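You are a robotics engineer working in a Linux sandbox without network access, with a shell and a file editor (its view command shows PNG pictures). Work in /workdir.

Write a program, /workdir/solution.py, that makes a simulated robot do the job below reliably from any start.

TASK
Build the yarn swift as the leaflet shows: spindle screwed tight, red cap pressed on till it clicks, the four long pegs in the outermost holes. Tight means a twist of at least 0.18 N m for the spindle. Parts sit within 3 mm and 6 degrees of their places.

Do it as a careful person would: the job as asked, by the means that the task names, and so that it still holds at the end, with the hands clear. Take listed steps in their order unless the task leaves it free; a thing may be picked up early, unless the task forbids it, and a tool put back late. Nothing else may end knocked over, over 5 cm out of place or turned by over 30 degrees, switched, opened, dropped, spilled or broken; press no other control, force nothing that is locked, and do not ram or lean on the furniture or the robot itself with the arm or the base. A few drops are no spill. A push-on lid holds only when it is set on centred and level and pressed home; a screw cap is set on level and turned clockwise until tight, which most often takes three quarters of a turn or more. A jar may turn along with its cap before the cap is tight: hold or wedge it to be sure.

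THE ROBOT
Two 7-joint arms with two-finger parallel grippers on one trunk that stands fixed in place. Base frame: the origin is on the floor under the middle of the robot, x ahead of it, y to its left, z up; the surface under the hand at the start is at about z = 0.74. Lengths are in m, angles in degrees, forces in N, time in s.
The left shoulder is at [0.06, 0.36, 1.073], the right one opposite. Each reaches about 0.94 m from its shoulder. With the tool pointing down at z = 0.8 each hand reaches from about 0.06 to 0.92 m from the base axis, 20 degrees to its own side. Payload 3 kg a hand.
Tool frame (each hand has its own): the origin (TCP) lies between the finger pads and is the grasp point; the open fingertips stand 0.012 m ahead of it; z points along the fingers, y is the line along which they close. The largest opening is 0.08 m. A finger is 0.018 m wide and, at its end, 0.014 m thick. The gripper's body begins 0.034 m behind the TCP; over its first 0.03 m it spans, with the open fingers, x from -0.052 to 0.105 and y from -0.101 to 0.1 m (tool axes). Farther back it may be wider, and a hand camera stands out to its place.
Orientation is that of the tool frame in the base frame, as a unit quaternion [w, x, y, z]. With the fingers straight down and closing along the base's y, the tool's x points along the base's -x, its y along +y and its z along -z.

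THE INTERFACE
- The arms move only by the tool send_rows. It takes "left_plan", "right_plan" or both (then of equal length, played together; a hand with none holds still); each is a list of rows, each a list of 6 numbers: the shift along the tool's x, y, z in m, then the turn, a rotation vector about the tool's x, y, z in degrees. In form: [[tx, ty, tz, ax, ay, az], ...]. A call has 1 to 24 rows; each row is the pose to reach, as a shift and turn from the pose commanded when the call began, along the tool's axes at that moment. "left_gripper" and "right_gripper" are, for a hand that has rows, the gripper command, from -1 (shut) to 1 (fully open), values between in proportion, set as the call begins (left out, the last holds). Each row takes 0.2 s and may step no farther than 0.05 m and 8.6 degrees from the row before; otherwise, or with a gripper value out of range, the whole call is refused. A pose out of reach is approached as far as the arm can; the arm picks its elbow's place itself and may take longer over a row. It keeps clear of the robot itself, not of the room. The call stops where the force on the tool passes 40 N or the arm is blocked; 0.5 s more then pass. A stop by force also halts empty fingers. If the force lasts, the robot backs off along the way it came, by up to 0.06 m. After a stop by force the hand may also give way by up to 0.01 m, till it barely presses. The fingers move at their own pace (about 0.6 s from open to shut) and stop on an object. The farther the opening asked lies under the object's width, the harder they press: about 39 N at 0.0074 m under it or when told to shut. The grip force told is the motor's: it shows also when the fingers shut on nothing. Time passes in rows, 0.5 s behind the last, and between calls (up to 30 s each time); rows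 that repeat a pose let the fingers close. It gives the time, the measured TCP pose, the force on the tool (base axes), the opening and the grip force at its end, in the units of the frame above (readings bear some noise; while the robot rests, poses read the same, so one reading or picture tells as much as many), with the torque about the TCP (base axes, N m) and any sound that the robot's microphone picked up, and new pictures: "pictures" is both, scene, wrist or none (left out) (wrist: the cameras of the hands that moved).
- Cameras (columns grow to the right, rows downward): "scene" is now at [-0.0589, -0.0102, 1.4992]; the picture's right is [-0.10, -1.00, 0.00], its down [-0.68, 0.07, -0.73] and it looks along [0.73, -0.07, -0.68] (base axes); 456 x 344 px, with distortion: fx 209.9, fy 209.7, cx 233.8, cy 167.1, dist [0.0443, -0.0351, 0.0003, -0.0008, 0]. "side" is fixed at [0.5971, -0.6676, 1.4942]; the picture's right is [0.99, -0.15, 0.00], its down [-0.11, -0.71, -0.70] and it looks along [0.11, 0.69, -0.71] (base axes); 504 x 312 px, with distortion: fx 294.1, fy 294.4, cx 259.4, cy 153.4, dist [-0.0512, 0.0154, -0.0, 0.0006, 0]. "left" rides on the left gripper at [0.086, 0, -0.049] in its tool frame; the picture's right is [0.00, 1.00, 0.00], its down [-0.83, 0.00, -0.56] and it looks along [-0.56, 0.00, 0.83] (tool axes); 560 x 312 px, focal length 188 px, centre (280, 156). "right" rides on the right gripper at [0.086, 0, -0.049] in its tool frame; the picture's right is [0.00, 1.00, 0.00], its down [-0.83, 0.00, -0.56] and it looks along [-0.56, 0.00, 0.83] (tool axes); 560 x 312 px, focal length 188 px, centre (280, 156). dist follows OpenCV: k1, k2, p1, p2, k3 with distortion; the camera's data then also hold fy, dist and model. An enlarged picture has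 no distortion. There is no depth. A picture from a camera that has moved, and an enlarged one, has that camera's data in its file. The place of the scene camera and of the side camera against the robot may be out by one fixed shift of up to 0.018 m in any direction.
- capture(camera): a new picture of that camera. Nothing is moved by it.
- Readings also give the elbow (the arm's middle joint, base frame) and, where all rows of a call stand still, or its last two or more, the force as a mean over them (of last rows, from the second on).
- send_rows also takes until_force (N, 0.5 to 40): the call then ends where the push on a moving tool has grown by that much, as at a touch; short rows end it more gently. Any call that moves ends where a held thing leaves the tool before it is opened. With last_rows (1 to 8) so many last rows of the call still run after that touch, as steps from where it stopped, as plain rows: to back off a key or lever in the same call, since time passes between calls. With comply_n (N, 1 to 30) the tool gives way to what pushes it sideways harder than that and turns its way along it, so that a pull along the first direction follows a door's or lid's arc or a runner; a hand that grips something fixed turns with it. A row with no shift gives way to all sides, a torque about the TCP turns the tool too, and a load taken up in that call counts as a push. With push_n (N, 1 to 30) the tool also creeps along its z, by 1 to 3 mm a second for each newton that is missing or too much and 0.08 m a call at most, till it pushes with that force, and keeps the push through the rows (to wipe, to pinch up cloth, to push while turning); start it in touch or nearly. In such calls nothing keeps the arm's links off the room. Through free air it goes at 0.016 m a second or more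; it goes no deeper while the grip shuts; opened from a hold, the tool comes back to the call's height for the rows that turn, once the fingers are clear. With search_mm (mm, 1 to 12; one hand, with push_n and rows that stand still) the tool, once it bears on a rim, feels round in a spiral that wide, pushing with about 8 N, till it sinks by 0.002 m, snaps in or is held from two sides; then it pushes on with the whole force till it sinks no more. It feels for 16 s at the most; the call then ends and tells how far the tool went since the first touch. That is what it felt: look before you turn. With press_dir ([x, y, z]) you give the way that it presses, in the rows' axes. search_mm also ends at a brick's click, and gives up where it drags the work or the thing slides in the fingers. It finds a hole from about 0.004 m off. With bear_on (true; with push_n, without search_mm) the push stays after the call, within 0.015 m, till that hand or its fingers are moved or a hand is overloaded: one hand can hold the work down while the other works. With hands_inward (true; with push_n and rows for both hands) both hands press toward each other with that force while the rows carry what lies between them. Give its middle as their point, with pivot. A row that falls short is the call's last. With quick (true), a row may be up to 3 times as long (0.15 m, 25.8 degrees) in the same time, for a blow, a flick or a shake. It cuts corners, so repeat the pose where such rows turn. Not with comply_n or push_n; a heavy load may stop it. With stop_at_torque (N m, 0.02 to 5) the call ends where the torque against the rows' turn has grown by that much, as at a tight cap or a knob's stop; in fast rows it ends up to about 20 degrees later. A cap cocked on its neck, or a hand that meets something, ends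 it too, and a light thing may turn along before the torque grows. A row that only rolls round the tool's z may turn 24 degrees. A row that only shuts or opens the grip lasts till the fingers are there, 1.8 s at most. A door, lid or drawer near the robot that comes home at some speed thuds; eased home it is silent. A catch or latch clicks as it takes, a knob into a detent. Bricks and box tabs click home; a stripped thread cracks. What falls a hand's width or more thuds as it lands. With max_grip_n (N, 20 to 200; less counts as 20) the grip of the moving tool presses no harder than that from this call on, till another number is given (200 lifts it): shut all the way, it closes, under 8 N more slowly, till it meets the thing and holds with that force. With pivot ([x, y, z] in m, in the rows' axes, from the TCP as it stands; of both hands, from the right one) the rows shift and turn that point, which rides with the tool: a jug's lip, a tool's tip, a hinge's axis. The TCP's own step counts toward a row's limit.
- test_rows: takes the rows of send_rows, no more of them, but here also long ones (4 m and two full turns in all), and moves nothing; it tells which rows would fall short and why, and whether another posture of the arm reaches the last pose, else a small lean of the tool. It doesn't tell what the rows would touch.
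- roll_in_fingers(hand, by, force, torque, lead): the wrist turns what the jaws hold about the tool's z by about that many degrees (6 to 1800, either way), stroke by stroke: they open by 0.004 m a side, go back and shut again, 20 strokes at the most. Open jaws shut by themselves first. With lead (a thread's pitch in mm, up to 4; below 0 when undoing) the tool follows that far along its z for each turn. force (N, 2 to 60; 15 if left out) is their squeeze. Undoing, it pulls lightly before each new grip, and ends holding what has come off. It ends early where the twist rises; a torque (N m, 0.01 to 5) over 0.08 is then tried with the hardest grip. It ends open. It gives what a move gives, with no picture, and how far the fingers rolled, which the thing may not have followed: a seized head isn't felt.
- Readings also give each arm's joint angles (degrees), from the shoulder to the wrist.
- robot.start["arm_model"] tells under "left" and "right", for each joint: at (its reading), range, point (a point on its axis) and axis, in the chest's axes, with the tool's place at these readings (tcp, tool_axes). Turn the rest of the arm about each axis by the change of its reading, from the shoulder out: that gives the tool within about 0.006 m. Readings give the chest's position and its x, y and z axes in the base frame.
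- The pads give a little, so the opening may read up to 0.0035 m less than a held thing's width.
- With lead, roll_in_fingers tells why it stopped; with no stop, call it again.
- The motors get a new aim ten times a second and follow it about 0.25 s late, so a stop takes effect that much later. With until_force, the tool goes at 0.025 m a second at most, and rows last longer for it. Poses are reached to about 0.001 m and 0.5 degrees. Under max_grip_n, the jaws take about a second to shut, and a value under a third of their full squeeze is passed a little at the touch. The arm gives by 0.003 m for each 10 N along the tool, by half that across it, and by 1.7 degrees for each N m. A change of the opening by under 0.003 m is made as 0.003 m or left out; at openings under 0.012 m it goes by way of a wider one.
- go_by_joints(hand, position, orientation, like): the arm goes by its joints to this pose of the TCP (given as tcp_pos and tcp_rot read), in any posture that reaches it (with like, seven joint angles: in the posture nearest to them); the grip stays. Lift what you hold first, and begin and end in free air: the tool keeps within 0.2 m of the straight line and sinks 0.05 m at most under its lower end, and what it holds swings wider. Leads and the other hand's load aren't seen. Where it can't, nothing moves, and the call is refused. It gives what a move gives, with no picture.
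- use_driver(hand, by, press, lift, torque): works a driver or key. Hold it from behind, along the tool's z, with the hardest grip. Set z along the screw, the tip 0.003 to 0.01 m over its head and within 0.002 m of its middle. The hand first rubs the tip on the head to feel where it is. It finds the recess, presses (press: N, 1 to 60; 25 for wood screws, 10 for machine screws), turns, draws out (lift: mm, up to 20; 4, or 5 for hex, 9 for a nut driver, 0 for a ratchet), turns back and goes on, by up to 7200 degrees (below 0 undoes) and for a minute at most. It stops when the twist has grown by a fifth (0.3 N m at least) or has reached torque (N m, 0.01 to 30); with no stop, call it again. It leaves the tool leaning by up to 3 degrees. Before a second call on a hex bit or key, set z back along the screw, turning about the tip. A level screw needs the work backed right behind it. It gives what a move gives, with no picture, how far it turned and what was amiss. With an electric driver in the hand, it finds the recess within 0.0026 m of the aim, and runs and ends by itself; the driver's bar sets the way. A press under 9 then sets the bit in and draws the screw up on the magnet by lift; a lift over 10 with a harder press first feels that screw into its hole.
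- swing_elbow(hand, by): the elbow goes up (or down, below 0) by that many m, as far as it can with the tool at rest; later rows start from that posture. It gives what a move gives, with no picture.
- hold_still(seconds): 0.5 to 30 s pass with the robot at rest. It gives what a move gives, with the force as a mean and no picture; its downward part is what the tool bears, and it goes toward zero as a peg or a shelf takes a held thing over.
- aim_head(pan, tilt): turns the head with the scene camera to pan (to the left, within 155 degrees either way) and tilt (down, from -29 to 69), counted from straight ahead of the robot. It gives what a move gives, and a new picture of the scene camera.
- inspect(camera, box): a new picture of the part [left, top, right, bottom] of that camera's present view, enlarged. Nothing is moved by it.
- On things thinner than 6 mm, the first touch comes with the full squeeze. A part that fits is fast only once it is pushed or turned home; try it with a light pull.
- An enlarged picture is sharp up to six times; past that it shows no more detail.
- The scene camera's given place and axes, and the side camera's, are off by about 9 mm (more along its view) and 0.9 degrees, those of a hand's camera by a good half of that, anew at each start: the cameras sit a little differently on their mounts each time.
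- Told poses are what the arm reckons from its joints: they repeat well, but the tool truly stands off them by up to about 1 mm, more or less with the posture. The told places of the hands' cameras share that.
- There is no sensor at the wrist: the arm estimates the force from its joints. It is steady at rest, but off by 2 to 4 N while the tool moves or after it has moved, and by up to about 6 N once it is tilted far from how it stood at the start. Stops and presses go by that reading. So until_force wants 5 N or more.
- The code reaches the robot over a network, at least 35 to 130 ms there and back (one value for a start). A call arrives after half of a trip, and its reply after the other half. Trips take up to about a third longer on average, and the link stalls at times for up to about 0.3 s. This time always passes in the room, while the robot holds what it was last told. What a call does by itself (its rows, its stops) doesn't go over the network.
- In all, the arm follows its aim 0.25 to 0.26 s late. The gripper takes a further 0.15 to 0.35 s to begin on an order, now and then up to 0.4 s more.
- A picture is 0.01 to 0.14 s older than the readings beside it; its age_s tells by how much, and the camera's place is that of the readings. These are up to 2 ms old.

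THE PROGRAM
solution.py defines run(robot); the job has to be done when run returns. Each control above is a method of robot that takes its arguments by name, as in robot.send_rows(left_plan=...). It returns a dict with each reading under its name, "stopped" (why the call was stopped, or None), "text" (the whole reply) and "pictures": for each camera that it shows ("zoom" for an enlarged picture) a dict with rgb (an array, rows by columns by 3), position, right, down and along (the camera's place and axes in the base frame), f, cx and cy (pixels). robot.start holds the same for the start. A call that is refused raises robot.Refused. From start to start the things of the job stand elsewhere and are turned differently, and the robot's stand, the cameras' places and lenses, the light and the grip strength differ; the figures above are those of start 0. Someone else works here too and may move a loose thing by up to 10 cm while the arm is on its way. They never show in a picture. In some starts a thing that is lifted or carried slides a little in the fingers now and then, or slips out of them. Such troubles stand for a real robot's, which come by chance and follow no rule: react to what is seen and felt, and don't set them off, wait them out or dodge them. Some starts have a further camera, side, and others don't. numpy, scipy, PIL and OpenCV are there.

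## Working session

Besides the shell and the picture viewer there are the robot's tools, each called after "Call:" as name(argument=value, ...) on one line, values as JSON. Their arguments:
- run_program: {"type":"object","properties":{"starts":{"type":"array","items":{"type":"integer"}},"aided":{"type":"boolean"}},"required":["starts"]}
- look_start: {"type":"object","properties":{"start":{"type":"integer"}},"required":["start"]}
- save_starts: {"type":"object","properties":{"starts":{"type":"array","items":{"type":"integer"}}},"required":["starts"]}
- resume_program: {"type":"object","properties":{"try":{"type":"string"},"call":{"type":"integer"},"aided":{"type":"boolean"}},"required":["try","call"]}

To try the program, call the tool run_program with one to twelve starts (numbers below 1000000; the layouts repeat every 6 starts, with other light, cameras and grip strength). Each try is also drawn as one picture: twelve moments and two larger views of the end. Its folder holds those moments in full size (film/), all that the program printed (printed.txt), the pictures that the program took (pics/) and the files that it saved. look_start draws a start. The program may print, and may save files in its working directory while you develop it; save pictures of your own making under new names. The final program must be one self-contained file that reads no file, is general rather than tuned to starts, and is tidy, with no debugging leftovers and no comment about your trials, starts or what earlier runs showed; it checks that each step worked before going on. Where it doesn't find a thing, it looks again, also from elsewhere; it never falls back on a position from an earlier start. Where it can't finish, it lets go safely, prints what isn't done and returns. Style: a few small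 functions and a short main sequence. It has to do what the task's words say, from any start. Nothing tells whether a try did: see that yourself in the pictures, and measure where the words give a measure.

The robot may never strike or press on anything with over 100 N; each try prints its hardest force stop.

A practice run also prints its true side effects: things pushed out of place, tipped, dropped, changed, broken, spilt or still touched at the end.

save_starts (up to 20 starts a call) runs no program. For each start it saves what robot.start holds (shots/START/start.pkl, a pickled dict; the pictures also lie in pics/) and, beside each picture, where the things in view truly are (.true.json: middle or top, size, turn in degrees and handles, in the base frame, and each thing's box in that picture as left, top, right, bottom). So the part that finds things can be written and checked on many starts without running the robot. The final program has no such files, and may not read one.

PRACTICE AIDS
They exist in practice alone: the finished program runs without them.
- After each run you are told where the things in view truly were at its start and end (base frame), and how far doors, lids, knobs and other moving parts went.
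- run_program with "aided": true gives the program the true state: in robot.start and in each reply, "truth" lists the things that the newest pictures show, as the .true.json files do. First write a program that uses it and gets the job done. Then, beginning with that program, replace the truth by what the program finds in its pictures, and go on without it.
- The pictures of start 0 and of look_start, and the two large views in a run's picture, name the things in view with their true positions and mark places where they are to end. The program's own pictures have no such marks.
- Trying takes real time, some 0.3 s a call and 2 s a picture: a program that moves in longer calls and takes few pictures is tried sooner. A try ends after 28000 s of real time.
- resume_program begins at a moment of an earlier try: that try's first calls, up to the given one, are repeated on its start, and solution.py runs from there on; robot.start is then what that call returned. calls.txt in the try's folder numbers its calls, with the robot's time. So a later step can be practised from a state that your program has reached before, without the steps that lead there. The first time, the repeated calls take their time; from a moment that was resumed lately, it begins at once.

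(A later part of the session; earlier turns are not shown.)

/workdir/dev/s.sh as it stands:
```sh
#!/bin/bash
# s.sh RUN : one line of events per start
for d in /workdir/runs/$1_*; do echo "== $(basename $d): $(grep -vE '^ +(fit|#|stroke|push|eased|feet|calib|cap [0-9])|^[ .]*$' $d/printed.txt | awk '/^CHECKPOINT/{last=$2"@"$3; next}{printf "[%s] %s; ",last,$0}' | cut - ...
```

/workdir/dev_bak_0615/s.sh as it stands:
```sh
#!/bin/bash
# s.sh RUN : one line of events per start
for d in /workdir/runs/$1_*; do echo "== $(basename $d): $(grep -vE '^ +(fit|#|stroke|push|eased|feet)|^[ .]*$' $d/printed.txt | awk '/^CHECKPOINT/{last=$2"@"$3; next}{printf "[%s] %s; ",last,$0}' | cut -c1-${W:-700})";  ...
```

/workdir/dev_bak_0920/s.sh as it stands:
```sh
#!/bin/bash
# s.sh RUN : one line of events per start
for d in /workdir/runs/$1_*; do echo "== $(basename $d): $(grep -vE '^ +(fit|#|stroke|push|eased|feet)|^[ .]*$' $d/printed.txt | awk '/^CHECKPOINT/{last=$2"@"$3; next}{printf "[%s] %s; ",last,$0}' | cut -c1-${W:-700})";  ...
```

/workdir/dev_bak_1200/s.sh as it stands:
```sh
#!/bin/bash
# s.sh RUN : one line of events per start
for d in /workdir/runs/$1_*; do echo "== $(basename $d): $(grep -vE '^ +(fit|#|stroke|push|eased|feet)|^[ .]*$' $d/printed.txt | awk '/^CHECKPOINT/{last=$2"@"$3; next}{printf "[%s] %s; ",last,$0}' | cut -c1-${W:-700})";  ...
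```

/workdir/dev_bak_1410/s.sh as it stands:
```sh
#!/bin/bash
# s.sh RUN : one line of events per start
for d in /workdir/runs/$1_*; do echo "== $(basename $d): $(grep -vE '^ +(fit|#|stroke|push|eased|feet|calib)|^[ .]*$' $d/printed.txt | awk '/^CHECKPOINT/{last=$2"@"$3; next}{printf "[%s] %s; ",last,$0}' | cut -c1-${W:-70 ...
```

Call:
run_program(starts=[27,31,32,33,34,35,36,37], aided=true)

```text
start 27: the program ran to its end; ended at 1419 s after 827 calls; force stops 0; side effects: none; picture: runs/063_start27/film.png
truly, at the start (base frame, m): swift foot middle [0.815, 0.003, 0.75], turned -55.0 degrees; cross foot middle [0.802, 0.193, 0.75], turned 9.0 degrees; spacer ring middle [0.862, -0.242, 0.777], turned -100.0 degrees; bearing washer middle [0.851, -0.306, 0.774], turned -100.0 degrees; top washer middle [0.841, -0.36, 0.774], turned -100.0 degrees; dark swift arm middle [0.681, -0.11, 0.748], turned -89.0 degrees; pale swift arm middle [0.621, -0.006, 0.748], turned -90.0 degrees; skein peg middle [0.642, 0.313, 0.798], turned -100.0 degrees; skein peg middle [0.686, 0.305, 0.798], turned -100.0 degrees; skein peg middle [0.73, 0.297, 0.798], turned -100.0 degrees; skein peg middle [0.775, 0.289, 0.798], turned -100.0 degrees; yarn end peg middle [0.597, 0.321, 0.773], turned -100.0 degrees; spindle middle [0.79, -0.245, 0.786], turned -100.0 degrees; spindle cap middle [0.777, -0.324, 0.776], turned -100.0 degrees; peg holder middle [0.686, 0.305, 0.75], turned -100.0 degrees; parts board middle [0.818, -0.291, 0.758], turned -100.0 degrees
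truly, at the end (base frame, m): swift foot middle [0.664, -0.008, 0.75], turned -98.0 degrees; cross foot middle [0.664, -0.009, 0.75], turned -8.0 degrees; spacer ring middle [0.664, -0.009, 0.781], turned -108.0 degrees; bearing washer middle [0.663, -0.008, 0.788], turned 153.0 degrees; top washer middle [0.663, -0.008, 0.809], turned -98.0 degrees; dark swift arm middle [0.663, -0.008, 0.799], turned -52.0 degrees; pale swift arm middle [0.663, -0.008, 0.799], turned 39.0 degrees; skein peg middle [0.534, 0.157, 0.845], turned 26.0 degrees; skein peg middle [0.498, -0.139, 0.845], turned 116.0 degrees; skein peg middle [0.793, -0.174, 0.845], turned -158.0 degrees; skein peg middle [0.828, 0.123, 0.845], turned -68.0 degrees; yarn end peg middle [0.722, 0.039, 0.82], turned -67.0 degrees; spindle middle [0.664, -0.008, 0.782], turned -114.0 degrees; spindle cap middle [0.664, -0.008, 0.825], turned -95.0 degrees; peg holder middle [0.686, 0.305, 0.75], turned -100.0 degrees; parts board middle [0.818, -0.291, 0.758], turned -100.0 degrees
2 (0.6632 0.0669 0.7922 yaw 79.99 lean 1.75) true [0.663, 0.066] bot 0.793 yaw -15.0 tilt 1
CHECKPOINT blue 815
CHECKPOINT cap2 815
  fit 98 dark arm q=0.94 (0.6634 -0.0083 0.7898 yaw -178.87 lean 0.16) true [0.663, -0.009] bot 0.791 yaw 1.0 tilt 0
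  fit 99 dark arm q=0.88 (0.6634 -0.0083 0.7896 yaw 128.38 lean 0.00) true [0.663, -0.008] bot 0.791 yaw -52.0 tilt 0
CHECKPOINT finish 826
ALL DONE
                                                                                                                                                                                                                                                                                                                                                                                                                                                                                                                                                                                                                                                                                                                                                                                                                                                                                                                                                                                                                                                                                                                                                                                                                                                                                                                                                                                                                                                                                                                                                                                                                                                                                                                                                                                                                                                                                                                                                                                                                                                                                                                                                                                    .

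start 31: the program ran to its end; ended at 1359 s after 814 calls; force stops 0; side effects: none; picture: runs/063_start31/film.png
truly, at the start (base frame, m): swift foot middle [0.769, -0.037, 0.75], turned -95.0 degrees; cross foot middle [0.809, 0.166, 0.75], turned -3.0 degrees; spacer ring middle [0.865, -0.287, 0.777], turned -89.0 degrees; bearing washer middle [0.866, -0.352, 0.774], turned -89.0 degrees; top washer middle [0.867, -0.407, 0.774], turned -89.0 degrees; dark swift arm middle [0.681, -0.121, 0.748], turned -96.0 degrees; pale swift arm middle [0.571, -0.049, 0.748], turned -89.0 degrees; skein peg middle [0.721, 0.277, 0.798], turned -61.0 degrees; skein peg middle [0.76, 0.299, 0.798], turned -61.0 degrees; skein peg middle [0.8, 0.321, 0.798], turned -61.0 degrees; skein peg middle [0.839, 0.343, 0.798], turned -61.0 degrees; yarn end peg middle [0.682, 0.255, 0.773], turned -61.0 degrees; spindle middle [0.795, -0.303, 0.786], turned -89.0 degrees; spindle cap middle [0.797, -0.383, 0.776], turned -89.0 degrees; parts board middle [0.831, -0.342, 0.758], turned -89.0 degrees
truly, at the end (base frame, m): swift foot middle [0.683, -0.019, 0.75], turned -92.0 degrees; cross foot middle [0.683, -0.019, 0.75], turned -2.0 degrees; spacer ring middle [0.683, -0.019, 0.781], turned -75.0 degrees; bearing washer middle [0.683, -0.019, 0.788], turned 17.0 degrees; top washer middle [0.683, -0.019, 0.809], turned 98.0 degrees; dark swift arm middle [0.683, -0.019, 0.799], turned 132.0 degrees; pale swift arm middle [0.683, -0.019, 0.799], turned -137.0 degrees; skein peg middle [0.824, -0.174, 0.845], turned -96.0 degrees; skein peg middle [0.528, -0.162, 0.845], turned 164.0 degrees; skein peg middle [0.542, 0.136, 0.845], turned 74.0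 degrees; skein peg middle [0.837, 0.124, 0.845], turned -14.0 degrees; yarn end peg middle [0.737, 0.032, 0.82], turned 12.0 degrees; spindle middle [0.683, -0.019, 0.782], turned -96.0 degrees; spindle cap middle [0.683, -0.019, 0.825], turned -85.0 degrees; peg holder middle [0.76, 0.299, 0.75], turned -61.0 degrees; parts board middle [0.831, -0.342, 0.758], turned -89.0 degrees
2 (0.6834 0.0567 0.7922 yaw 150.03 lean 3.06) true [0.684, 0.055] bot 0.793 yaw 58.0 tilt 2
CHECKPOINT blue 802
CHECKPOINT cap2 802
  fit 96 dark arm q=0.73 (0.6836 -0.0193 0.7900 yaw -0.53 lean 0.11) true [0.683, -0.019] bot 0.791 yaw 180.0 tilt 0
  fit 97 dark arm q=0.67 (0.6830 -0.0196 0.7901 yaw -47.80 lean 0.01) true [0.683, -0.019] bot 0.791 yaw 132.0 tilt 0
CHECKPOINT finish 813
ALL DONE
                                                                                                                                                                                                                                                                                                                                                                                                                                                                                                                                                                                                                                                                                                                                                                                                                                                                                                                                                                                                                                                                                                                                                                                                                                                                                                                                                                                                                                                                                                                                                                                                                                                                                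                                                                                                                                                                                                                                                                                                                                                                                                                                                                                                    .

start 32: the program ran to its end; ended at 1436 s after 884 calls; force stops 0; side effects: none; picture: runs/063_start32/film.png
truly, at the start (base frame, m): swift foot middle [0.833, -0.005, 0.75], turned -64.0 degrees; cross foot middle [0.805, 0.184, 0.75], turned 7.0 degrees; spacer ring middle [0.837, -0.251, 0.777], turned -79.0 degrees; bearing washer middle [0.849, -0.314, 0.774], turned -79.0 degrees; top washer middle [0.86, -0.368, 0.774], turned -79.0 degrees; dark swift arm middle [0.666, -0.098, 0.748], turned -86.0 degrees; pale swift arm middle [0.592, -0.12, 0.748], turned -92.0 degrees; skein peg middle [0.767, 0.305, 0.798], turned -56.0 degrees; skein peg middle [0.804, 0.33, 0.798], turned -56.0 degrees; skein peg middle [0.842, 0.355, 0.798], turned -56.0 degrees; skein peg middle [0.879, 0.38, 0.798], turned -56.0 degrees; yarn end peg middle [0.729, 0.28, 0.773], turned -56.0 degrees; spindle middle [0.771, -0.278, 0.786], turned -79.0 degrees; spindle cap middle [0.786, -0.357, 0.776], turned -79.0 degrees; peg holder middle [0.804, 0.33, 0.75], turned -56.0 degrees
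truly, at the end (base frame, m): swift foot middle [0.689, -0.021, 0.75], turned -96.0 degrees; cross foot middle [0.689, -0.021, 0.75], turned -6.0 degrees; spacer ring middle [0.688, -0.021, 0.781], turned -66.0 degrees; bearing washer middle [0.689, -0.021, 0.788], turned 27.0 degrees; top washer middle [0.688, -0.021, 0.809], turned 100.0 degrees; dark swift arm middle [0.688, -0.021, 0.799], turned 130.0 degrees; pale swift arm middle [0.688, -0.021, 0.799], turned -140.0 degrees; skein peg middle [0.822, -0.182, 0.845], turned -99.0 degrees; skein peg middle [0.528, -0.156, 0.845], turned 171.0 degrees; skein peg middle [0.555, 0.141, 0.845], turned 69.0 degrees; skein peg middle [0.848, 0.115, 0.845], turned -18.0 degrees; yarn end peg middle [0.745, 0.027, 0.82], turned -18.0 degrees; spindle middle [0.689, -0.021, 0.782], turned -87.0 degrees; spindle cap middle [0.689, -0.021, 0.825], turned -80.0 degrees; peg holder middle [0.804, 0.33, 0.75], turned -56.0 degrees; parts board middle [0.813, -0.311, 0.758], turned -79.0 degrees
 (0.6866 0.0520 0.7934 yaw 120.00 lean 0.88) true [0.687, 0.054] bot 0.793 yaw 33.0 tilt 3
CHECKPOINT blue 872
CHECKPOINT cap2 872
  fit 118 dark arm q=0.95 (0.6885 -0.0201 0.7908 yaw 1.81 lean 0.19) true [0.689, -0.02] bot 0.791 yaw -178.0 tilt 0
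  fit 119 dark arm q=0.92 (0.6884 -0.0207 0.7910 yaw -50.17 lean 0.08) true [0.688, -0.021] bot 0.791 yaw 130.0 tilt 0
CHECKPOINT finish 883
ALL DONE
                                                                                                                                                                                                                                                                                                                                                                                                                                                                                                                                                                                                                                                                                                                                                                                                                                                                                                                                                                                                                                                                                                                                                                                                                                                                                                                                                                                                                                                                                                                                                                                                                                                                                                                                                                                                                                                                                                                                                                                                                                                                                                                                                                                    .

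start 33: the program ran to its end; ended at 1365 s after 834 calls; force stops 0; side effects: none; picture: runs/063_start33/film.png
truly, at the start (base frame, m): swift foot middle [0.815, 0.003, 0.75], turned -55.0 degrees; cross foot middle [0.802, 0.193, 0.75], turned 9.0 degrees; spacer ring middle [0.862, -0.242, 0.777], turned -100.0 degrees; bearing washer middle [0.851, -0.306, 0.774], turned -100.0 degrees; top washer middle [0.841, -0.36, 0.774], turned -100.0 degrees; dark swift arm middle [0.681, -0.11, 0.748], turned -89.0 degrees; pale swift arm middle [0.621, -0.006, 0.748], turned -90.0 degrees; skein peg middle [0.642, 0.313, 0.798], turned -100.0 degrees; skein peg middle [0.686, 0.305, 0.798], turned -100.0 degrees; skein peg middle [0.73, 0.297, 0.798], turned -100.0 degrees; skein peg middle [0.775, 0.289, 0.798], turned -100.0 degrees; yarn end peg middle [0.597, 0.321, 0.773], turned -100.0 degrees; spindle middle [0.79, -0.245, 0.786], turned -100.0 degrees; spindle cap middle [0.777, -0.324, 0.776], turned -100.0 degrees; peg holder middle [0.686, 0.305, 0.75], turned -100.0 degrees; parts board middle [0.818, -0.291, 0.758], turned -100.0 degrees
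truly, at the end (base frame, m): swift foot middle [0.663, -0.006, 0.75], turned -98.0 degrees; cross foot middle [0.663, -0.006, 0.75], turned -8.0 degrees; spacer ring middle [0.662, -0.006, 0.781], turned -87.0 degrees; bearing washer middle [0.662, -0.006, 0.788], turned -23.0 degrees; top washer middle [0.662, -0.006, 0.809], turned 80.0 degrees; dark swift arm middle [0.662, -0.006, 0.799], turned 127.0 degrees; pale swift arm middle [0.662, -0.006, 0.799], turned -143.0 degrees; skein peg middle [0.788, -0.174, 0.845], turned -150.0 degrees; skein peg middle [0.494, -0.133, 0.845], turned 121.0 degrees; skein peg middle [0.537, 0.162, 0.845], turned 32.0 degrees; skein peg middle [0.83, 0.121, 0.845], turned -55.0 degrees; yarn end peg middle [0.722, 0.039, 0.82], turned -66.0 degrees; spindle middle [0.663, -0.006, 0.782], turned -113.0 degrees; spindle cap middle [0.663, -0.006, 0.825], turned -100.0 degrees; peg holder middle [0.686, 0.306, 0.75], turned -100.0 degrees; parts board middle [0.818, -0.291, 0.758], turned -100.0 degrees
 (0.6621 0.0685 0.7917 yaw 80.00 lean 1.42) true [0.663, 0.068] bot 0.793 yaw -13.0 tilt 1
CHECKPOINT blue 821
CHECKPOINT cap2 821
  fit 99 dark arm q=0.95 (0.6634 -0.0052 0.7908 yaw 1.19 lean 0.11) true [0.663, -0.007] bot 0.791 yaw -179.0 tilt 0
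  fit 100 dark arm q=0.74 (0.6632 -0.0050 0.7906 yaw -52.64 lean 0.02) true [0.662, -0.006] bot 0.791 yaw 127.0 tilt 0
CHECKPOINT finish 833
ALL DONE
                                                                                                                                                                                                                                                                                                                                                                                                                                                                                                                                                                                                                                                                                                                                                                                                                                                                                                                                                                                                                                                                                                                                                                                                                                                                                                                                                                                                                                                                                                                                                                                                                                                                                                                                                                                                                                                                                                                                                                                                                                                                                                                                                                                    .

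start 34: the program ran to its end; ended at 1516 s after 969 calls; force stops 0; side effects: none; picture: runs/063_start34/film.png
truly, at the start (base frame, m): swift foot middle [0.823, -0.053, 0.75], turned -99.0 degrees; cross foot middle [0.89, 0.205, 0.75], turned 1.0 degrees; spacer ring middle [0.846, -0.272, 0.777], turned -96.0 degrees; bearing washer middle [0.84, -0.336, 0.774], turned -96.0 degrees; top washer middle [0.834, -0.391, 0.774], turned -96.0 degrees; dark swift arm middle [0.68, -0.06, 0.748], turned -90.0 degrees; pale swift arm middle [0.622, -0.028, 0.748], turned -93.0 degrees; skein peg middle [0.66, 0.312, 0.798], turned -91.0 degrees; skein peg middle [0.705, 0.311, 0.798], turned -91.0 degrees; skein peg middle [0.75, 0.31, 0.798], turned -91.0 degrees; skein peg middle [0.795, 0.309, 0.798], turned -91.0 degrees; yarn end peg middle [0.615, 0.312, 0.773], turned -91.0 degrees; spindle middle [0.775, -0.279, 0.786], turned -96.0 degrees; spindle cap middle [0.767, -0.359, 0.776], turned -96.0 degrees; peg holder middle [0.705, 0.311, 0.75], turned -91.0 degrees; parts board middle [0.806, -0.323, 0.758], turned -96.0 degrees
truly, at the end (base frame, m): swift foot middle [0.68, -0.023, 0.75], turned -98.0 degrees; cross foot middle [0.68, -0.023, 0.75], turned -8.0 degrees; spacer ring middle [0.68, -0.023, 0.781], turned -83.0 degrees; bearing washer middle [0.68, -0.023, 0.788], turned 1.0 degrees; top washer middle [0.68, -0.023, 0.809], turned 79.0 degrees; dark swift arm middle [0.68, -0.023, 0.799], turned 127.0 degrees; pale swift arm middle [0.68, -0.023, 0.799], turned 38.0 degrees; skein peg middle [0.806, -0.191, 0.845], turned -143.0 degrees; skein peg middle [0.512, -0.151, 0.845], turned 129.0 degrees;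 skein peg middle [0.554, 0.144, 0.845], turned 38.0 degrees; skein peg middle [0.845, 0.105, 0.845], turned -46.0 degrees; yarn end peg middle [0.738, 0.022, 0.82], turned -52.0 degrees; spindle middle [0.68, -0.023, 0.782], turned -109.0 degrees; spindle cap middle [0.68, -0.023, 0.825], turned -99.0 degrees; peg holder middle [0.705, 0.311, 0.75], turned -91.0 degrees; parts board middle [0.806, -0.323, 0.758], turned -96.0 degrees
.65 (0.6784 0.0490 0.7935 yaw 90.00 lean 0.42) true [0.678, 0.051] bot 0.793 yaw 2.0 tilt 3
CHECKPOINT blue 957
CHECKPOINT cap2 957
  fit 134 dark arm q=0.96 (0.6800 -0.0242 0.7906 yaw 1.58 lean 0.13) true [0.68, -0.023] bot 0.791 yaw -178.0 tilt 0
  fit 135 dark arm q=0.75 (0.6795 -0.0238 0.7907 yaw -52.89 lean 0.01) true [0.68, -0.023] bot 0.791 yaw 127.0 tilt 0
CHECKPOINT finish 968
ALL DONE
                                                                                                                                                                                                                                                                                                                                                                                                                                                                                                                                                                                                                                                                                                                                                                                                                                                                                                                                                                                                                                                                                                                                                                                                                                                                                                                                                                                                                                                                                                                                                                                                                           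                                                                                                                                                                                                                                                                                                                                                                                                                                                                                                                                                         .

start 35: the program ran to its end; ended at 1346 s after 823 calls; force stops 0; side effects: none; picture: runs/063_start35/film.png
truly, at the start (base frame, m): swift foot middle [0.769, -0.048, 0.75], turned -91.0 degrees; cross foot middle [0.85, 0.182, 0.75], turned 1.0 degrees; spacer ring middle [0.822, -0.296, 0.777], turned -60.0 degrees; bearing washer middle [0.855, -0.352, 0.774], turned -60.0 degrees; top washer middle [0.883, -0.399, 0.774], turned -60.0 degrees; dark swift arm middle [0.664, -0.003, 0.748], turned -89.0 degrees; pale swift arm middle [0.601, -0.059, 0.748], turned -88.0 degrees; skein peg middle [0.766, 0.336, 0.798], turned -102.0 degrees; skein peg middle [0.81, 0.326, 0.798], turned -102.0 degrees; skein peg middle [0.854, 0.317, 0.798], turned -102.0 degrees; skein peg middle [0.898, 0.307, 0.798], turned -102.0 degrees; yarn end peg middle [0.722, 0.345, 0.773], turned -102.0 degrees; spindle middle [0.769, -0.344, 0.786], turned -60.0 degrees; spindle cap middle [0.809, -0.413, 0.776], turned -60.0 degrees; peg holder middle [0.81, 0.326, 0.75], turned -102.0 degrees
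truly, at the end (base frame, m): swift foot middle [0.681, -0.021, 0.75], turned -97.0 degrees; cross foot middle [0.681, -0.021, 0.75], turned -6.0 degrees; spacer ring middle [0.681, -0.021, 0.781], turned -51.0 degrees; bearing washer middle [0.681, -0.021, 0.788], turned 36.0 degrees; top washer middle [0.681, -0.021, 0.809], turned 121.0 degrees; dark swift arm middle [0.681, -0.021, 0.799], turned 129.0 degrees; pale swift arm middle [0.681, -0.021, 0.799], turned -141.0 degrees; skein peg middle [0.813, -0.185, 0.845], turned -152.0 degrees; skein peg middle [0.519, -0.154, 0.845], turned 118.0 degrees; skein peg middle [0.55, 0.142, 0.845], turned 28.0 degrees; skein peg middle [0.844, 0.112, 0.845], turned -63.0 degrees; yarn end peg middle [0.739, 0.026, 0.82], turned -61.0 degrees; spindle middle [0.681, -0.021, 0.782], turned -71.0 degrees; spindle cap middle [0.681, -0.021, 0.825], turned -60.0 degrees; parts board middle [0.819, -0.361, 0.758], turned -60.0 degrees; peg holder middle [0.81, 0.327, 0.75], turned -102.0 degrees
74 (0.6793 0.0536 0.7928 yaw 79.99 lean 1.33) true [0.68, 0.053] bot 0.793 yaw -10.0 tilt 1
CHECKPOINT blue 811
CHECKPOINT cap2 811
  fit 95 dark arm q=0.95 (0.6809 -0.0201 0.7911 yaw 1.70 lean 0.14) true [0.681, -0.021] bot 0.791 yaw -179.0 tilt 0
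  fit 96 dark arm q=0.96 (0.6813 -0.0202 0.7909 yaw -50.95 lean 0.05) true [0.681, -0.021] bot 0.791 yaw 129.0 tilt 0
CHECKPOINT finish 822
ALL DONE
                                                                                                                                                                                                                                                                                                                                                                                                                                                                                                                                                                                                                                                                                                                                                                                                                                                                                                                                                                                                                                                                                                                                                                                                                                                                                                                                                                                                                                                                                                                                                                                                                                                                                                                                                                                                                                                                                                                                                                                                                                                                                                                                                                                    .

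start 36: the program ran to its end; ended at 1413 s after 841 calls; force stops 0; side effects: none; picture: runs/063_start36/film.png
truly, at the start (base frame, m): swift foot middle [0.806, -0.067, 0.75], turned -117.0 degrees; cross foot middle [0.804, 0.177, 0.75], turned 2.0 degrees; spacer ring middle [0.867, -0.288, 0.777], turned -92.0 degrees; bearing washer middle [0.865, -0.353, 0.774], turned -92.0 degrees; top washer middle [0.864, -0.408, 0.774], turned -92.0 degrees; dark swift arm middle [0.678, -0.097, 0.748], turned -90.0 degrees; pale swift arm middle [0.594, -0.103, 0.748], turned -88.0 degrees; skein peg middle [0.757, 0.283, 0.798], turned -87.0 degrees; skein peg middle [0.802, 0.285, 0.798], turned -87.0 degrees; skein peg middle [0.847, 0.287, 0.798], turned -87.0 degrees; skein peg middle [0.892, 0.289, 0.798], turned -87.0 degrees; yarn end peg middle [0.712, 0.281, 0.773], turned -87.0 degrees; spindle middle [0.796, -0.301, 0.786], turned -92.0 degrees; spindle cap middle [0.794, -0.381, 0.776], turned -92.0 degrees; peg holder middle [0.802, 0.285, 0.75], turned -87.0 degrees
truly, at the end (base frame, m): swift foot middle [0.686, -0.024, 0.75], turned -125.0 degrees; cross foot middle [0.686, -0.024, 0.75], turned -35.0 degrees; spacer ring middle [0.686, -0.024, 0.781], turned -82.0 degrees; bearing washer middle [0.686, -0.023, 0.788], turned 3.0 degrees; top washer middle [0.685, -0.023, 0.809], turned 89.0 degrees; dark swift arm middle [0.685, -0.024, 0.799], turned 100.0 degrees; pale swift arm middle [0.685, -0.024, 0.799], turned -170.0 degrees; skein peg middle [0.722, -0.23, 0.845], turned -159.0 degrees; skein peg middle [0.478, -0.061, 0.845], turned 114.0 degrees; skein peg middle [0.65, 0.182, 0.845], turned 23.0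 degrees; skein peg middle [0.891, 0.014, 0.845], turned -65.0 degrees; yarn end peg middle [0.758, -0.01, 0.82], turned -91.0 degrees; spindle middle [0.686, -0.024, 0.782], turned -131.0 degrees; spindle cap middle [0.686, -0.024, 0.825], turned -90.0 degrees; parts board middle [0.83, -0.342, 0.758], turned -92.0 degrees; peg holder middle [0.802, 0.285, 0.75], turned -87.0 degrees
(0.6836 0.0492 0.7941 yaw 80.01 lean 0.86) true [0.684, 0.051] bot 0.793 yaw -10.0 tilt 3
CHECKPOINT blue 826
CHECKPOINT cap2 826
  fit 102 dark arm q=0.96 (0.6865 -0.0249 0.7912 yaw 1.43 lean 0.09) true [0.686, -0.023] bot 0.791 yaw -179.0 tilt 0
  fit 103 dark arm q=0.93 (0.6867 -0.0249 0.7915 yaw -80.00 lean 0.10) true [0.685, -0.024] bot 0.791 yaw 100.0 tilt 0
CHECKPOINT finish 840
ALL DONE
                                                                                                                                                                                                                                                                                                                                                                                                                                                                                                                                                                                                                                                                                                                                                                                                                                                                                                                                                                                                                                                                                                                                                                                                                                                                                                                                                                                                                                                                                                                                                                                                                                                                              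                                                                                                                                                                                                                                                                                                                                                                                                                                                                                                      .

start 37: the program ran to its end; ended at 1613 s after 965 calls; force stops 0; side effects: none; picture: runs/063_start37/film.png
truly, at the start (base frame, m): swift foot middle [0.769, -0.037, 0.75], turned -95.0 degrees; cross foot middle [0.809, 0.166, 0.75], turned -3.0 degrees; spacer ring middle [0.865, -0.287, 0.777], turned -89.0 degrees; bearing washer middle [0.866, -0.352, 0.774], turned -89.0 degrees; top washer middle [0.867, -0.407, 0.774], turned -89.0 degrees; dark swift arm middle [0.681, -0.121, 0.748], turned -96.0 degrees; pale swift arm middle [0.571, -0.049, 0.748], turned -89.0 degrees; skein peg middle [0.721, 0.277, 0.798], turned -61.0 degrees; skein peg middle [0.76, 0.299, 0.798], turned -61.0 degrees; skein peg middle [0.8, 0.321, 0.798], turned -61.0 degrees; skein peg middle [0.839, 0.343, 0.798], turned -61.0 degrees; yarn end peg middle [0.682, 0.255, 0.773], turned -61.0 degrees; spindle middle [0.795, -0.303, 0.786], turned -89.0 degrees; spindle cap middle [0.797, -0.383, 0.776], turned -89.0 degrees; peg holder middle [0.76, 0.299, 0.75], turned -61.0 degrees
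truly, at the end (base frame, m): swift foot middle [0.683, -0.017, 0.75], turned -108.0 degrees; cross foot middle [0.682, -0.017, 0.75], turned 162.0 degrees; spacer ring middle [0.682, -0.016, 0.781], turned -77.0 degrees; bearing washer middle [0.683, -0.017, 0.788], turned 16.0 degrees; top washer middle [0.683, -0.016, 0.809], turned 91.0 degrees; dark swift arm middle [0.683, -0.016, 0.799], turned 117.0 degrees; pale swift arm middle [0.683, -0.016, 0.799], turned -153.0 degrees; skein peg middle [0.777, -0.204, 0.845], turned -112.0 degrees; skein peg middle [0.496, -0.112, 0.845], turned 148.0 degrees; skein peg middle [0.589, 0.171, 0.845], turned 59.0 degrees; skein peg middle [0.869, 0.079, 0.845], turned -33.0 degrees; yarn end peg middle [0.749, 0.018, 0.82], turned -5.0 degrees; spindle middle [0.683, -0.017, 0.782], turned -108.0 degrees; spindle cap middle [0.683, -0.017, 0.825], turned -85.0 degrees; peg holder middle [0.76, 0.3, 0.75], turned -60.0 degrees; parts board middle [0.831, -0.342, 0.758], turned -89.0 degrees
(0.6826 0.0585 0.7922 yaw 150.03 lean 2.99) true [0.683, 0.057] bot 0.793 yaw 58.0 tilt 2
CHECKPOINT blue 953
CHECKPOINT cap2 953
  fit 132 dark arm q=0.95 (0.6833 -0.0165 0.7897 yaw 0.66 lean 0.14) true [0.683, -0.017] bot 0.791 yaw -180.0 tilt 0
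  fit 133 dark arm q=0.91 (0.6833 -0.0165 0.7896 yaw -63.11 lean 0.05) true [0.683, -0.016] bot 0.791 yaw 117.0 tilt 0
CHECKPOINT finish 964
ALL DONE
                                                                                                                                                                                                                                                                                                                                                                                                                                                                                                                                                                                                                                                                                                                                                                                                                                                                                                                                                                                                                                                                                                                                                                                                                                                                                                                                                                                                                                                                                                                                                                                                                                                                                                                                                                                                                                                                                                                                                                                                                                                                                                                                                                                    .
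```

```bash
cd /workdir; W=1300 dev/s.sh 063; cat dev/fin.sh; wc -l dev/[a-g]_*.py
```

```text
== 063_start27: [finish@826] ALL DONE; 
== 063_start31: [finish@813] ALL DONE; 
== 063_start32: [cap@474] skein pegs: the skein peg 1 does not sit in its place; [trouble549@549] skein pegs: the skein peg 1 is not seen where it should be; [finish@883] ALL DONE; 
== 063_start33: [finish@833] ALL DONE; 
== 063_start34: [foot@62] cross foot: the cross foot cannot be reached: the hand meets something; [dark@405] pale arm: the pale arm does not go down; [finish@968] ALL DONE; 
== 063_start35: [finish@822] ALL DONE; 
== 063_start36: [finish@840] ALL DONE; 
== 063_start37: [foot@63] cross foot: the cross foot is not seen where it should be; [trouble68@68] cross foot: the cross foot does not go into the lap; [trouble109@109] cross foot: the cross foot does not go into the lap; [finish@964] ALL DONE; 
#!/bin/bash
# final build without debugging
cd /workdir; cat dev/a_head.py dev/b_vision.py dev/c_kit.py dev/d_hand.py dev/e_bench.py dev/f_steps.py dev/g_main.py | grep -v '# DEBUG' > solution.py
python -m py_compile solution.py; wc solution.py; grep -n "DBG\|log_fit" solution.py
   93 dev/a_head.py
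  291 dev/b_vision.py
   90 dev/c_kit.py
  226 dev/d_hand.py
  380 dev/e_bench.py
  476 dev/f_steps.py
   58 dev/g_main.py
 1614 total
```

```bash
cd /workdir; cat dev/a_head.py dev/b_vision.py
```

```text
from contextlib import suppress

import cv2
import numpy as np
from scipy.linalg import eigh
from scipy.ndimage import maximum_filter
from scipy.optimize import least_squares
from scipy.spatial.transform import Rotation

MM = 0.001
TABLE = 0.74
X, Y, Z = np.eye(3)
CAMERA = np.array([0.086, 0, -0.049])
CAMERA_AXES = np.array([[0, -0.8273, -0.5618], [1, 0, 0], [0, -0.5618, 0.8273]])


class Trouble(Exception):
    """A step did not work."""


class Lost(Trouble):
    """A thing is not where it was last seen."""

    def __init__(self, thing, how):
        super().__init__(f"the {thing.name} {how}")
        thing.whole.astray = True


# ---------------------------------------------------------------- geometry

def vec(*a):
    return np.array(a, float)


def norm(v):
    return float(np.linalg.norm(v))


def turn(rotvec):
    return Rotation.from_rotvec(rotvec, degrees=True).as_matrix()


def rotvec(R):
    return Rotation.from_matrix(R).as_rotvec(degrees=True)


def wrap(angle, period=360):
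    return (angle + period / 2) % period - period / 2


def heading(v):
    return float(np.degrees(np.arctan2(v[1], v[0])))


def towards(yaw):
    return turn(Z * yaw)[:, 0]


def tool(side, tilt=0):
    """Fingers down and the camera towards the heading `side`; tilt raises the camera."""
    return turn(Z * (side + 180)) @ turn(Y * (180 + tilt))


class Pose:
    def __init__(self, p, R=np.eye(3)):
        self.p, self.R = np.array(p, float), R

    def __mul__(self, other):
        return Pose(self.p + self.R @ other.p, self.R @ other.R)

    def __call__(self, points):
        return np.asarray(points, float) @ self.R.T + self.p

    def inverse(self):
        return Pose(-self.R.T @ self.p, self.R.T)

    def moved(self, shift, spin=(0, 0, 0)):
        return Pose(self.p + shift, turn(spin) @ self.R)

    def swung(self, spin, pivot):
        return Pose(pivot + turn(spin) @ (self.p - pivot), turn(spin) @ self.R)

    @property
    def yaw(self):
        return heading(self.R[:, 0])

    @property
    def lean(self):
        return float(np.degrees(np.arccos(np.clip(self.R[2, 2], -1, 1))))


def flat(x, y, z, yaw=0):
    return Pose((x, y, z), turn(Z * yaw))


# ---------------------------------------------------------------- outlines
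# An outline is a function of the eye's place. It gives points on the edges
# that can be seen from there, each with its edge's direction, in mm.

def line(a, b, spacing=3):
    a, b = vec(*a), vec(*b)
    n = max(3, round(norm(b - a) / spacing))
    points = a + (np.arange(n)[:, None] + 0.5) / n * (b - a)
    return np.c_[points, np.tile((b - a) / norm(b - a), (n, 1))]


def circle(r, z, x=0, facing=None):
    a = np.linspace(0, 2 * np.pi, round(18 + 2 * r), endpoint=False)
    c, s = np.cos(a), np.sin(a)
    edge = np.c_[x + r * c, r * s, z + 0 * a, -s, c, 0 * a]
    return edge if facing is None else edge[c * facing[0] + s * facing[1] > r]


def flanks(r, z0, z1, eye):
    """The two lines along which an upright cylinder meets its background."""
    d = norm(eye[:2])
    if d < 2 * r:
        return np.zeros((0, 6))
    ends = [r * towards(heading(eye) + s * np.degrees(np.arccos(r / d))) for s in (1, -1)]
    return np.vstack([line(e + z0 * Z, e + z1 * Z, 1.5) for e in ends])


def hidden(points, eye, low, high):
    """Which points lie behind a box."""
    ray = points - eye + 1e-12
    a, b = (low - eye) / ray, (high - eye) / ray
    enter, leave = np.minimum(a, b).max(-1), np.maximum(a, b).min(-1)
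    return (enter < leave) & (enter < 1) & (leave > 0)


def bar(length, width, height, holes=(), notch=0):
    """A bar along x that stands on z = 0; notch is 1 if its lap is cut from above, -1 from below."""
    l, w, n = length / 2, width / 2, width / 2 + 0.3

    def outline(eye):
        edges = [circle(r, height / 2 if notch > 0 and x == 0 else height, x) for x, r in holes]
        for s in (1, -1):
            edges.append(line((s * l, -w, height), (s * l, w, height), 2))
            if s * eye[0] > l:
                edges.append(line((s * l, -w, 0), (s * l, w, 0)))
            if notch > 0:
                edges.append(line((s * n, -w, height), (s * n, w, height), 2))
            for z, cut in [(height, notch > 0)] + [(0, notch < 0)] * int(s * eye[1] > w):
                edges += [line((t * n * cut, s * w, z), (t * l, s * w, z)) for t in (1, -1)]
                if cut:
                    edges.append(line((-n, s * w, height / 2), (n, s * w, height / 2)))
        edges = np.vstack(edges)
        corners = np.sort(vec((n + 0.3, 0.3 - w, 0.3), (l - 0.3, w - 0.3, height - 0.3)) * (np.sign(eye[0]), 1, 1), 0)
        return edges[~hidden(edges[:, :3], eye, *corners)]
    return outline


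def ring(r, height, bore=4.22):
    def outline(eye):
        near, far = (height, 0) if eye[2] > height / 2 else (0, height)
        return np.vstack([circle(r, near), circle(bore, near), circle(r, far, facing=eye)])
    return outline


def turned(*profile):
    """A solid of revolution about z, given by (radius, height) from the bottom up."""
    r, z = np.array([(0, profile[0][1]), *profile, (0, profile[-1][1])], float).T
    slopes = np.arctan2(-np.diff(r), np.diff(z))

    def outline(eye):
        edges, away = [], max(norm(eye[:2]), 1e-6)
        for i in range(1, len(slopes)):
            rim = circle(r[i], z[i])
            outward = rim[:, :2] @ eye[:2] / r[i] - r[i]
            a, b = (np.cos(s) * outward + np.sin(s) * (eye[2] - z[i]) > 0 for s in slopes[i - 1:i + 1])
            edges.append(rim[(a != b) | (a & (abs(slopes[i] - slopes[i - 1]) > 0.9))])
            cosine = (r[i] - np.tan(slopes[i]) * (eye[2] - z[i])) / away
            for s in (1, -1) if abs(cosine) < 1 else ():
                out = towards(heading(eye) + s * np.degrees(np.arccos(cosine)))
                edges.append(line(out * r[i] + Z * z[i], out * r[i + 1] + Z * z[i + 1], 2))
        edges = np.vstack(edges)
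        rays = edges[:, None, :3] + np.arange(1, 50)[:, None] / 50 * (eye - edges[:, None, :3]) * 100 / norm(eye)
        inside = np.hypot(rays[..., 0], rays[..., 1]) < np.interp(rays[..., 2], z, r) - 0.2
        return edges[~inside.any(1)]
    return outline


def with_shaft(outline, z0, z1):
    """An outline with the spindle's shaft standing out of it."""
    return lambda eye: np.vstack([outline(eye), flanks(4, z0, z1 - 2.5, eye), circle(4, z1 - 1.5), circle(2.6, z1)])


def collar(eye):
    top = circle(14.55, 34)
    top = top[~hidden(top[:, :3], eye, vec(-3.7, -3.7, 34.1), vec(3.7, 3.7, 79))]
    return np.vstack([top, circle(14.8, 18, facing=eye)])


def spindle_outline(eye):
    if eye[2] > norm(eye) / 2:
        return with_shaft(collar, 34, 79.5)(eye)
    return turned((3, 0), (3.8, 1), (3.8, 18), (14.7, 18), (14.7, 34), (4, 34), (4, 78), (2.7, 79.5))(eye)


def fingers(opening):
    """The sharp edges of both fingertips, in the tool's frame."""
    ends = [((7.85, 12.5, 10.5), (7.85, 1, 10.5)), ((8.72, 9.46, 8), (8.85, 9.42, -5)),
            ((8.8, 14.35, 8), (8.8, 14.43, -5)), ((-8.97, 7.5, -5.36), (-8.97, 1, -5.28)),
            ((8, 8.05, -5.85), (-8, 8.03, -5.81)), ((9, 16.43, -7), (10, 22.9, -18.3)),
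            ((-9, 8.2, -6.1), (-9.15, 9.65, -8.95))]
    one = np.vstack([line(a, b, 0.7) for a, b in ends]) + vec(0, opening / 2 / MM, 0, 0, 0, 0)
    return lambda eye: np.vstack([one, one * vec(1, -1, 1, 1, -1, 1)])


# ---------------------------------------------------------------- pictures

class Picture:
    """A hand camera's picture, with the boxes (pose, low and high corner) that hide things in it."""

    def __init__(self, data, tcp, mount, screens=()):
        self.rgb = data["rgb"].astype(np.float32)
        self.f, self.centre = data["f"], vec(data["cx"], data["cy"]) - 0.5
        self.tcp, self.screens = tcp, list(screens)
        self.camera = tcp * mount
        self.blurred = {}

    def pixels(self, points):
        d = (points - self.camera.p) @ self.camera.R
        return d[..., :2] / np.maximum(d[..., 2:], MM) * self.f + self.centre

    def sample(self, pixels, blur=0.7):
        blur = round(blur, 1)
        if blur not in self.blurred:
            self.blurred[blur] = cv2.GaussianBlur(self.rgb, (0, 0), blur)
        pixels = pixels.astype(np.float32)
        return cv2.remap(self.blurred[blur], pixels[..., 0], pixels[..., 1], cv2.INTER_LINEAR,
                         borderMode=cv2.BORDER_REPLICATE)

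    def shows(self, points):
        u = self.pixels(points)
        seen = np.all((u > 3) & (u < np.array(self.rgb.shape[1::-1]) - 4), axis=-1)
        for pose, low, high in self.screens:
            seen &= ~hidden(pose.inverse()(points), pose.inverse()(self.camera.p), low, high)
        return seen

    def trace(self, outline, pose):
        """The outline's points in view (in the part's frame), their pixels and their normals."""
        edges = outline(pose.inverse()(self.camera.p) / MM)
        edges = edges[self.shows(pose(edges[:, :3] * MM))]
        points = edges[:, :3] * MM
        u = self.pixels(pose(points))
        t = self.pixels(pose(points + edges[:, 3:] * 0.1 * MM)) - u
        t /= np.linalg.norm(t, axis=1, keepdims=True) + 1e-12
        return points, u, np.c_[t[:, 1], -t[:, 0]]

    def edges(self, u, n, reach):
        """For each pixel, the likeliest edge along its normal, and whether there is one."""
        k = np.arange(-reach - 1.5, reach + 1.6, 0.5)
        across = u[:, None] + n[:, None] * k[:, None]
        along = np.c_[n[:, 1], -n[:, 0]][:, None]
        profile = sum(self.sample(across + along * o) for o in (-1, 0, 1)) / 3
        g, k = np.linalg.norm(profile[:, 4:] - profile[:, :-4], axis=2), k[3:-3]
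        peaks = (g[:, 1:-1] >= g[:, 2:]) & (g[:, 1:-1] >= g[:, :-2]) & (g[:, 1:-1] > 7)
        j = np.argmax(peaks * np.sqrt(g[:, 1:-1]) * np.exp(-0.5 * (k / reach) ** 2), axis=1)
        a, b, c = (g[np.arange(len(u)), j + i] for i in range(3))
        offset = k[j] + 0.25 * (a - c) / np.minimum(a - 2 * b + c, -1e-6)
        return u + n * offset[:, None], peaks.any(1)

    def per_mm(self, point):
        return self.f * MM / max((point - self.camera.p) @ self.camera.R[:, 2], 0.03)


def grid(half, step):
    n = int(np.ceil(half / step))
    return np.arange(-n, n + 1) * step


def scan(picture, outline, pose, half, swing=0, axes=(X, Y), pivot=None, count=1):
    """The poses, within half (mm) and swing (degrees) in the axes' plane, whose outlines lie on most edges."""
    points = pose(picture.trace(outline, pose)[0])
    if len(points) < 12:
        return [pose]
    pivot, scale = points.mean(0) if pivot is None else pivot, picture.per_mm(points.mean(0))
    step = max(0.5, half / 14, 1 / scale)
    span, arc = max(1.0, step * scale), np.degrees(step * MM / np.linalg.norm(points - pivot, axis=1).mean())
    shifts = np.dstack(np.meshgrid(grid(half, step), grid(half, step))) @ np.array(axes) * MM
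    poses = [pose.swung(np.cross(*axes) * angle, pivot) for angle in grid(swing, arc)]
    scores = np.zeros((len(poses), *shifts.shape[:2]))
    for score, swung in zip(scores, poses):
        points, _, n = picture.trace(outline, swung)
        if len(points) >= 12:
            u = picture.pixels(swung(points) + shifts.reshape(-1, 1, 3))
            g = picture.sample(u + n * span, span * 0.6) - picture.sample(u - n * span, span * 0.6)
            g = np.linalg.norm(g, axis=2)
            weights = (n @ np.linalg.inv(n.T @ n + len(n) / 20 * np.eye(2)) * n).sum(1)
            score.flat = (g / (g + 25)) @ weights
    peaks = sorted(zip(*np.nonzero(scores == maximum_filter(scores, 3))), key=lambda peak: -scores[peak])
    found = [poses[k].moved(shifts[i, j]) for k, i, j in peaks[:count]]
    if half > 15:
        return [scan(picture, outline, p, 2 * step, min(swing, 2 * arc), axes, pivot)[0] for p in found]
    return found


def match(picture, outline, pose, reach):
    """The outline's points in view, the edges found near them, their normals, and whether each was found."""
    points, u, n = picture.trace(outline, pose)
    found, ok = picture.edges(u, n, reach) if len(points) else (u, np.zeros(0, bool))
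    return points, found, n, ok


def fit(picture, outline, pose, spread, prior=None):
    """Lays the outline on the picture's edges; spread is how far (mm, degrees) the pose may be from the prior.
    Gives the pose and the share of the outline that lies on edges, in the direction where it is least."""
    prior, scale = prior or pose, picture.per_mm(pose.p)
    x = np.r_[(pose.p - prior.p) / MM, rotvec(pose.R @ prior.R.T)]

    def misfit(x):
        return ((picture.pixels(prior.moved(x[:3] * MM, x[3:])(points)) - found) * n).sum(1)

    def errors(x):
        e = misfit(x)[ok]
        return np.r_[np.sign(e) * np.sqrt(np.log1p((e * 4 / least) ** 2)), 2 * x / spread]

    for mm, least in ((1.2, 3), (0.6, 2), (0.3, 1.5), (0.3, 1.5)):
        points, found, n, ok = match(picture, outline, prior.moved(x[:3] * MM, x[3:]), max(least, mm * scale))
        x = least_squares(errors, x, method="lm", max_nfev=120).x
    hits = n[ok & (abs(misfit(x)) < max(1, 0.3 * scale))]
    DBG['old'] = len(hits) / max(30, len(n))  # DEBUG
    share = eigh(hits.T @ hits, n.T @ n + np.eye(2), eigvals_only=True)[0]
    return prior.moved(x[:3] * MM, x[3:]), share * min(1, len(n) / 30)


def best_fit(picture, outline, guesses, spread, prior=None):
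    return max((fit(picture, outline, guess, vec(*spread), prior) for guess in guesses), key=lambda found: found[1])


# ---------------------------------------------------------------- the table from above

CELL = 3 * MM
CELLS = np.stack(np.meshgrid(np.arange(0.42, 1.04, CELL), np.arange(-0.75, 0.75, CELL), indexing="ij"), -1)
# Each colour's log(red / green), log(green / blue) and log brightness, less those of the table.
COLOURS = [("table", (0, 0, 0)), ("table", (0.03, 0.03, -0.5)), ("white", (0.14, 0.07, 0.3)),
           ("pale", (0.24, 0.29, 0.15)), ("pale", (0.32, 0.42, 0.1)), ("dark", (0.45, 0.28, -0.47)),
           ("brass", (0.39, 0.77, -0.41)), ("red", (1.2, 0.13, -0.6)), ("blue", (-0.25, -0.48, -0.4))]


def top_view(pictures, z, colours):
    """For each cell at height z, the share of the pictures that show one of the colours there."""
    points = np.dstack([CELLS, np.full(CELLS.shape[:2], z)])
    votes, views = np.zeros((2,) + CELLS.shape[:2], np.float32)
    wanted = np.array([name in colours for name, _ in COLOURS])
    for picture in pictures:
        seen = picture.shows(points)
        r, g, b = np.log(picture.sample(picture.pixels(points), 0.5) + 5).transpose(2, 0, 1)
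        tint = np.dstack([r - g, g - b, (r + g + b) / 3])
        tint -= np.median(tint[seen & (CELLS[..., 0] > 0.56)], axis=0)
        gaps = [(((tint - c) * vec(1, 1, 0.4)) ** 2).sum(2) for _, c in COLOURS]
        votes += seen & wanted[np.argmin(gaps, axis=0)]
        views += seen
    return votes / np.maximum(views, 1)


def likeness(pictures, points, colour):
    """How strongly the colour shows at the best of these points."""
    rgb = np.vstack([p.sample(p.pixels(points)[None], 0.5)[0][p.shows(points)] for p in pictures])
    return (-np.diff(np.log(rgb + 5)) @ dict(COLOURS)[colour][:2]).max(initial=0)


def stencil(length, width, yaw, is_round):
    """A kernel that gives 1 on a patch of this shape with another colour all round it."""
    k = grid(length / 2 + 0.025, CELL)
    u, v = np.abs(np.tensordot(turn(-Z * yaw)[:2, :2], np.meshgrid(k, k, indexing="ij"), 1))
    out = np.hypot(u, v) - width / 2 if is_round else np.maximum(u - length / 2, v - width / 2)
    inside, band = out < 0, (out > 3 * MM) & (out < 12 * MM)
    return (inside / inside.sum() - band / band.sum()).astype(np.float32)


def patches(view, length, width, is_round, count=4):
    """The likeliest patches of a shape in a top view, as (score, x, y, yaw)."""
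    yaws = [0] if is_round else np.arange(0, 180, np.clip(0.8 / length, 2, 10))
    scores = np.array([cv2.filter2D(view, -1, stencil(length, width, a, is_round)) for a in yaws])
    best, found = scores.max(0), []
    for _ in range(count):
        i, j = np.unravel_index(best.argmax(), best.shape)
        yaw = yaws[scores[:, i, j].argmax()]
        found.append((float(best[i, j]), *CELLS[i, j], yaw))
        near = np.abs((CELLS - CELLS[i, j]) @ turn(Z * yaw)[:2, :2])
        best[(near[..., 0] < length * 0.7) & (near[..., 1] < width)] = -1
    return found
```

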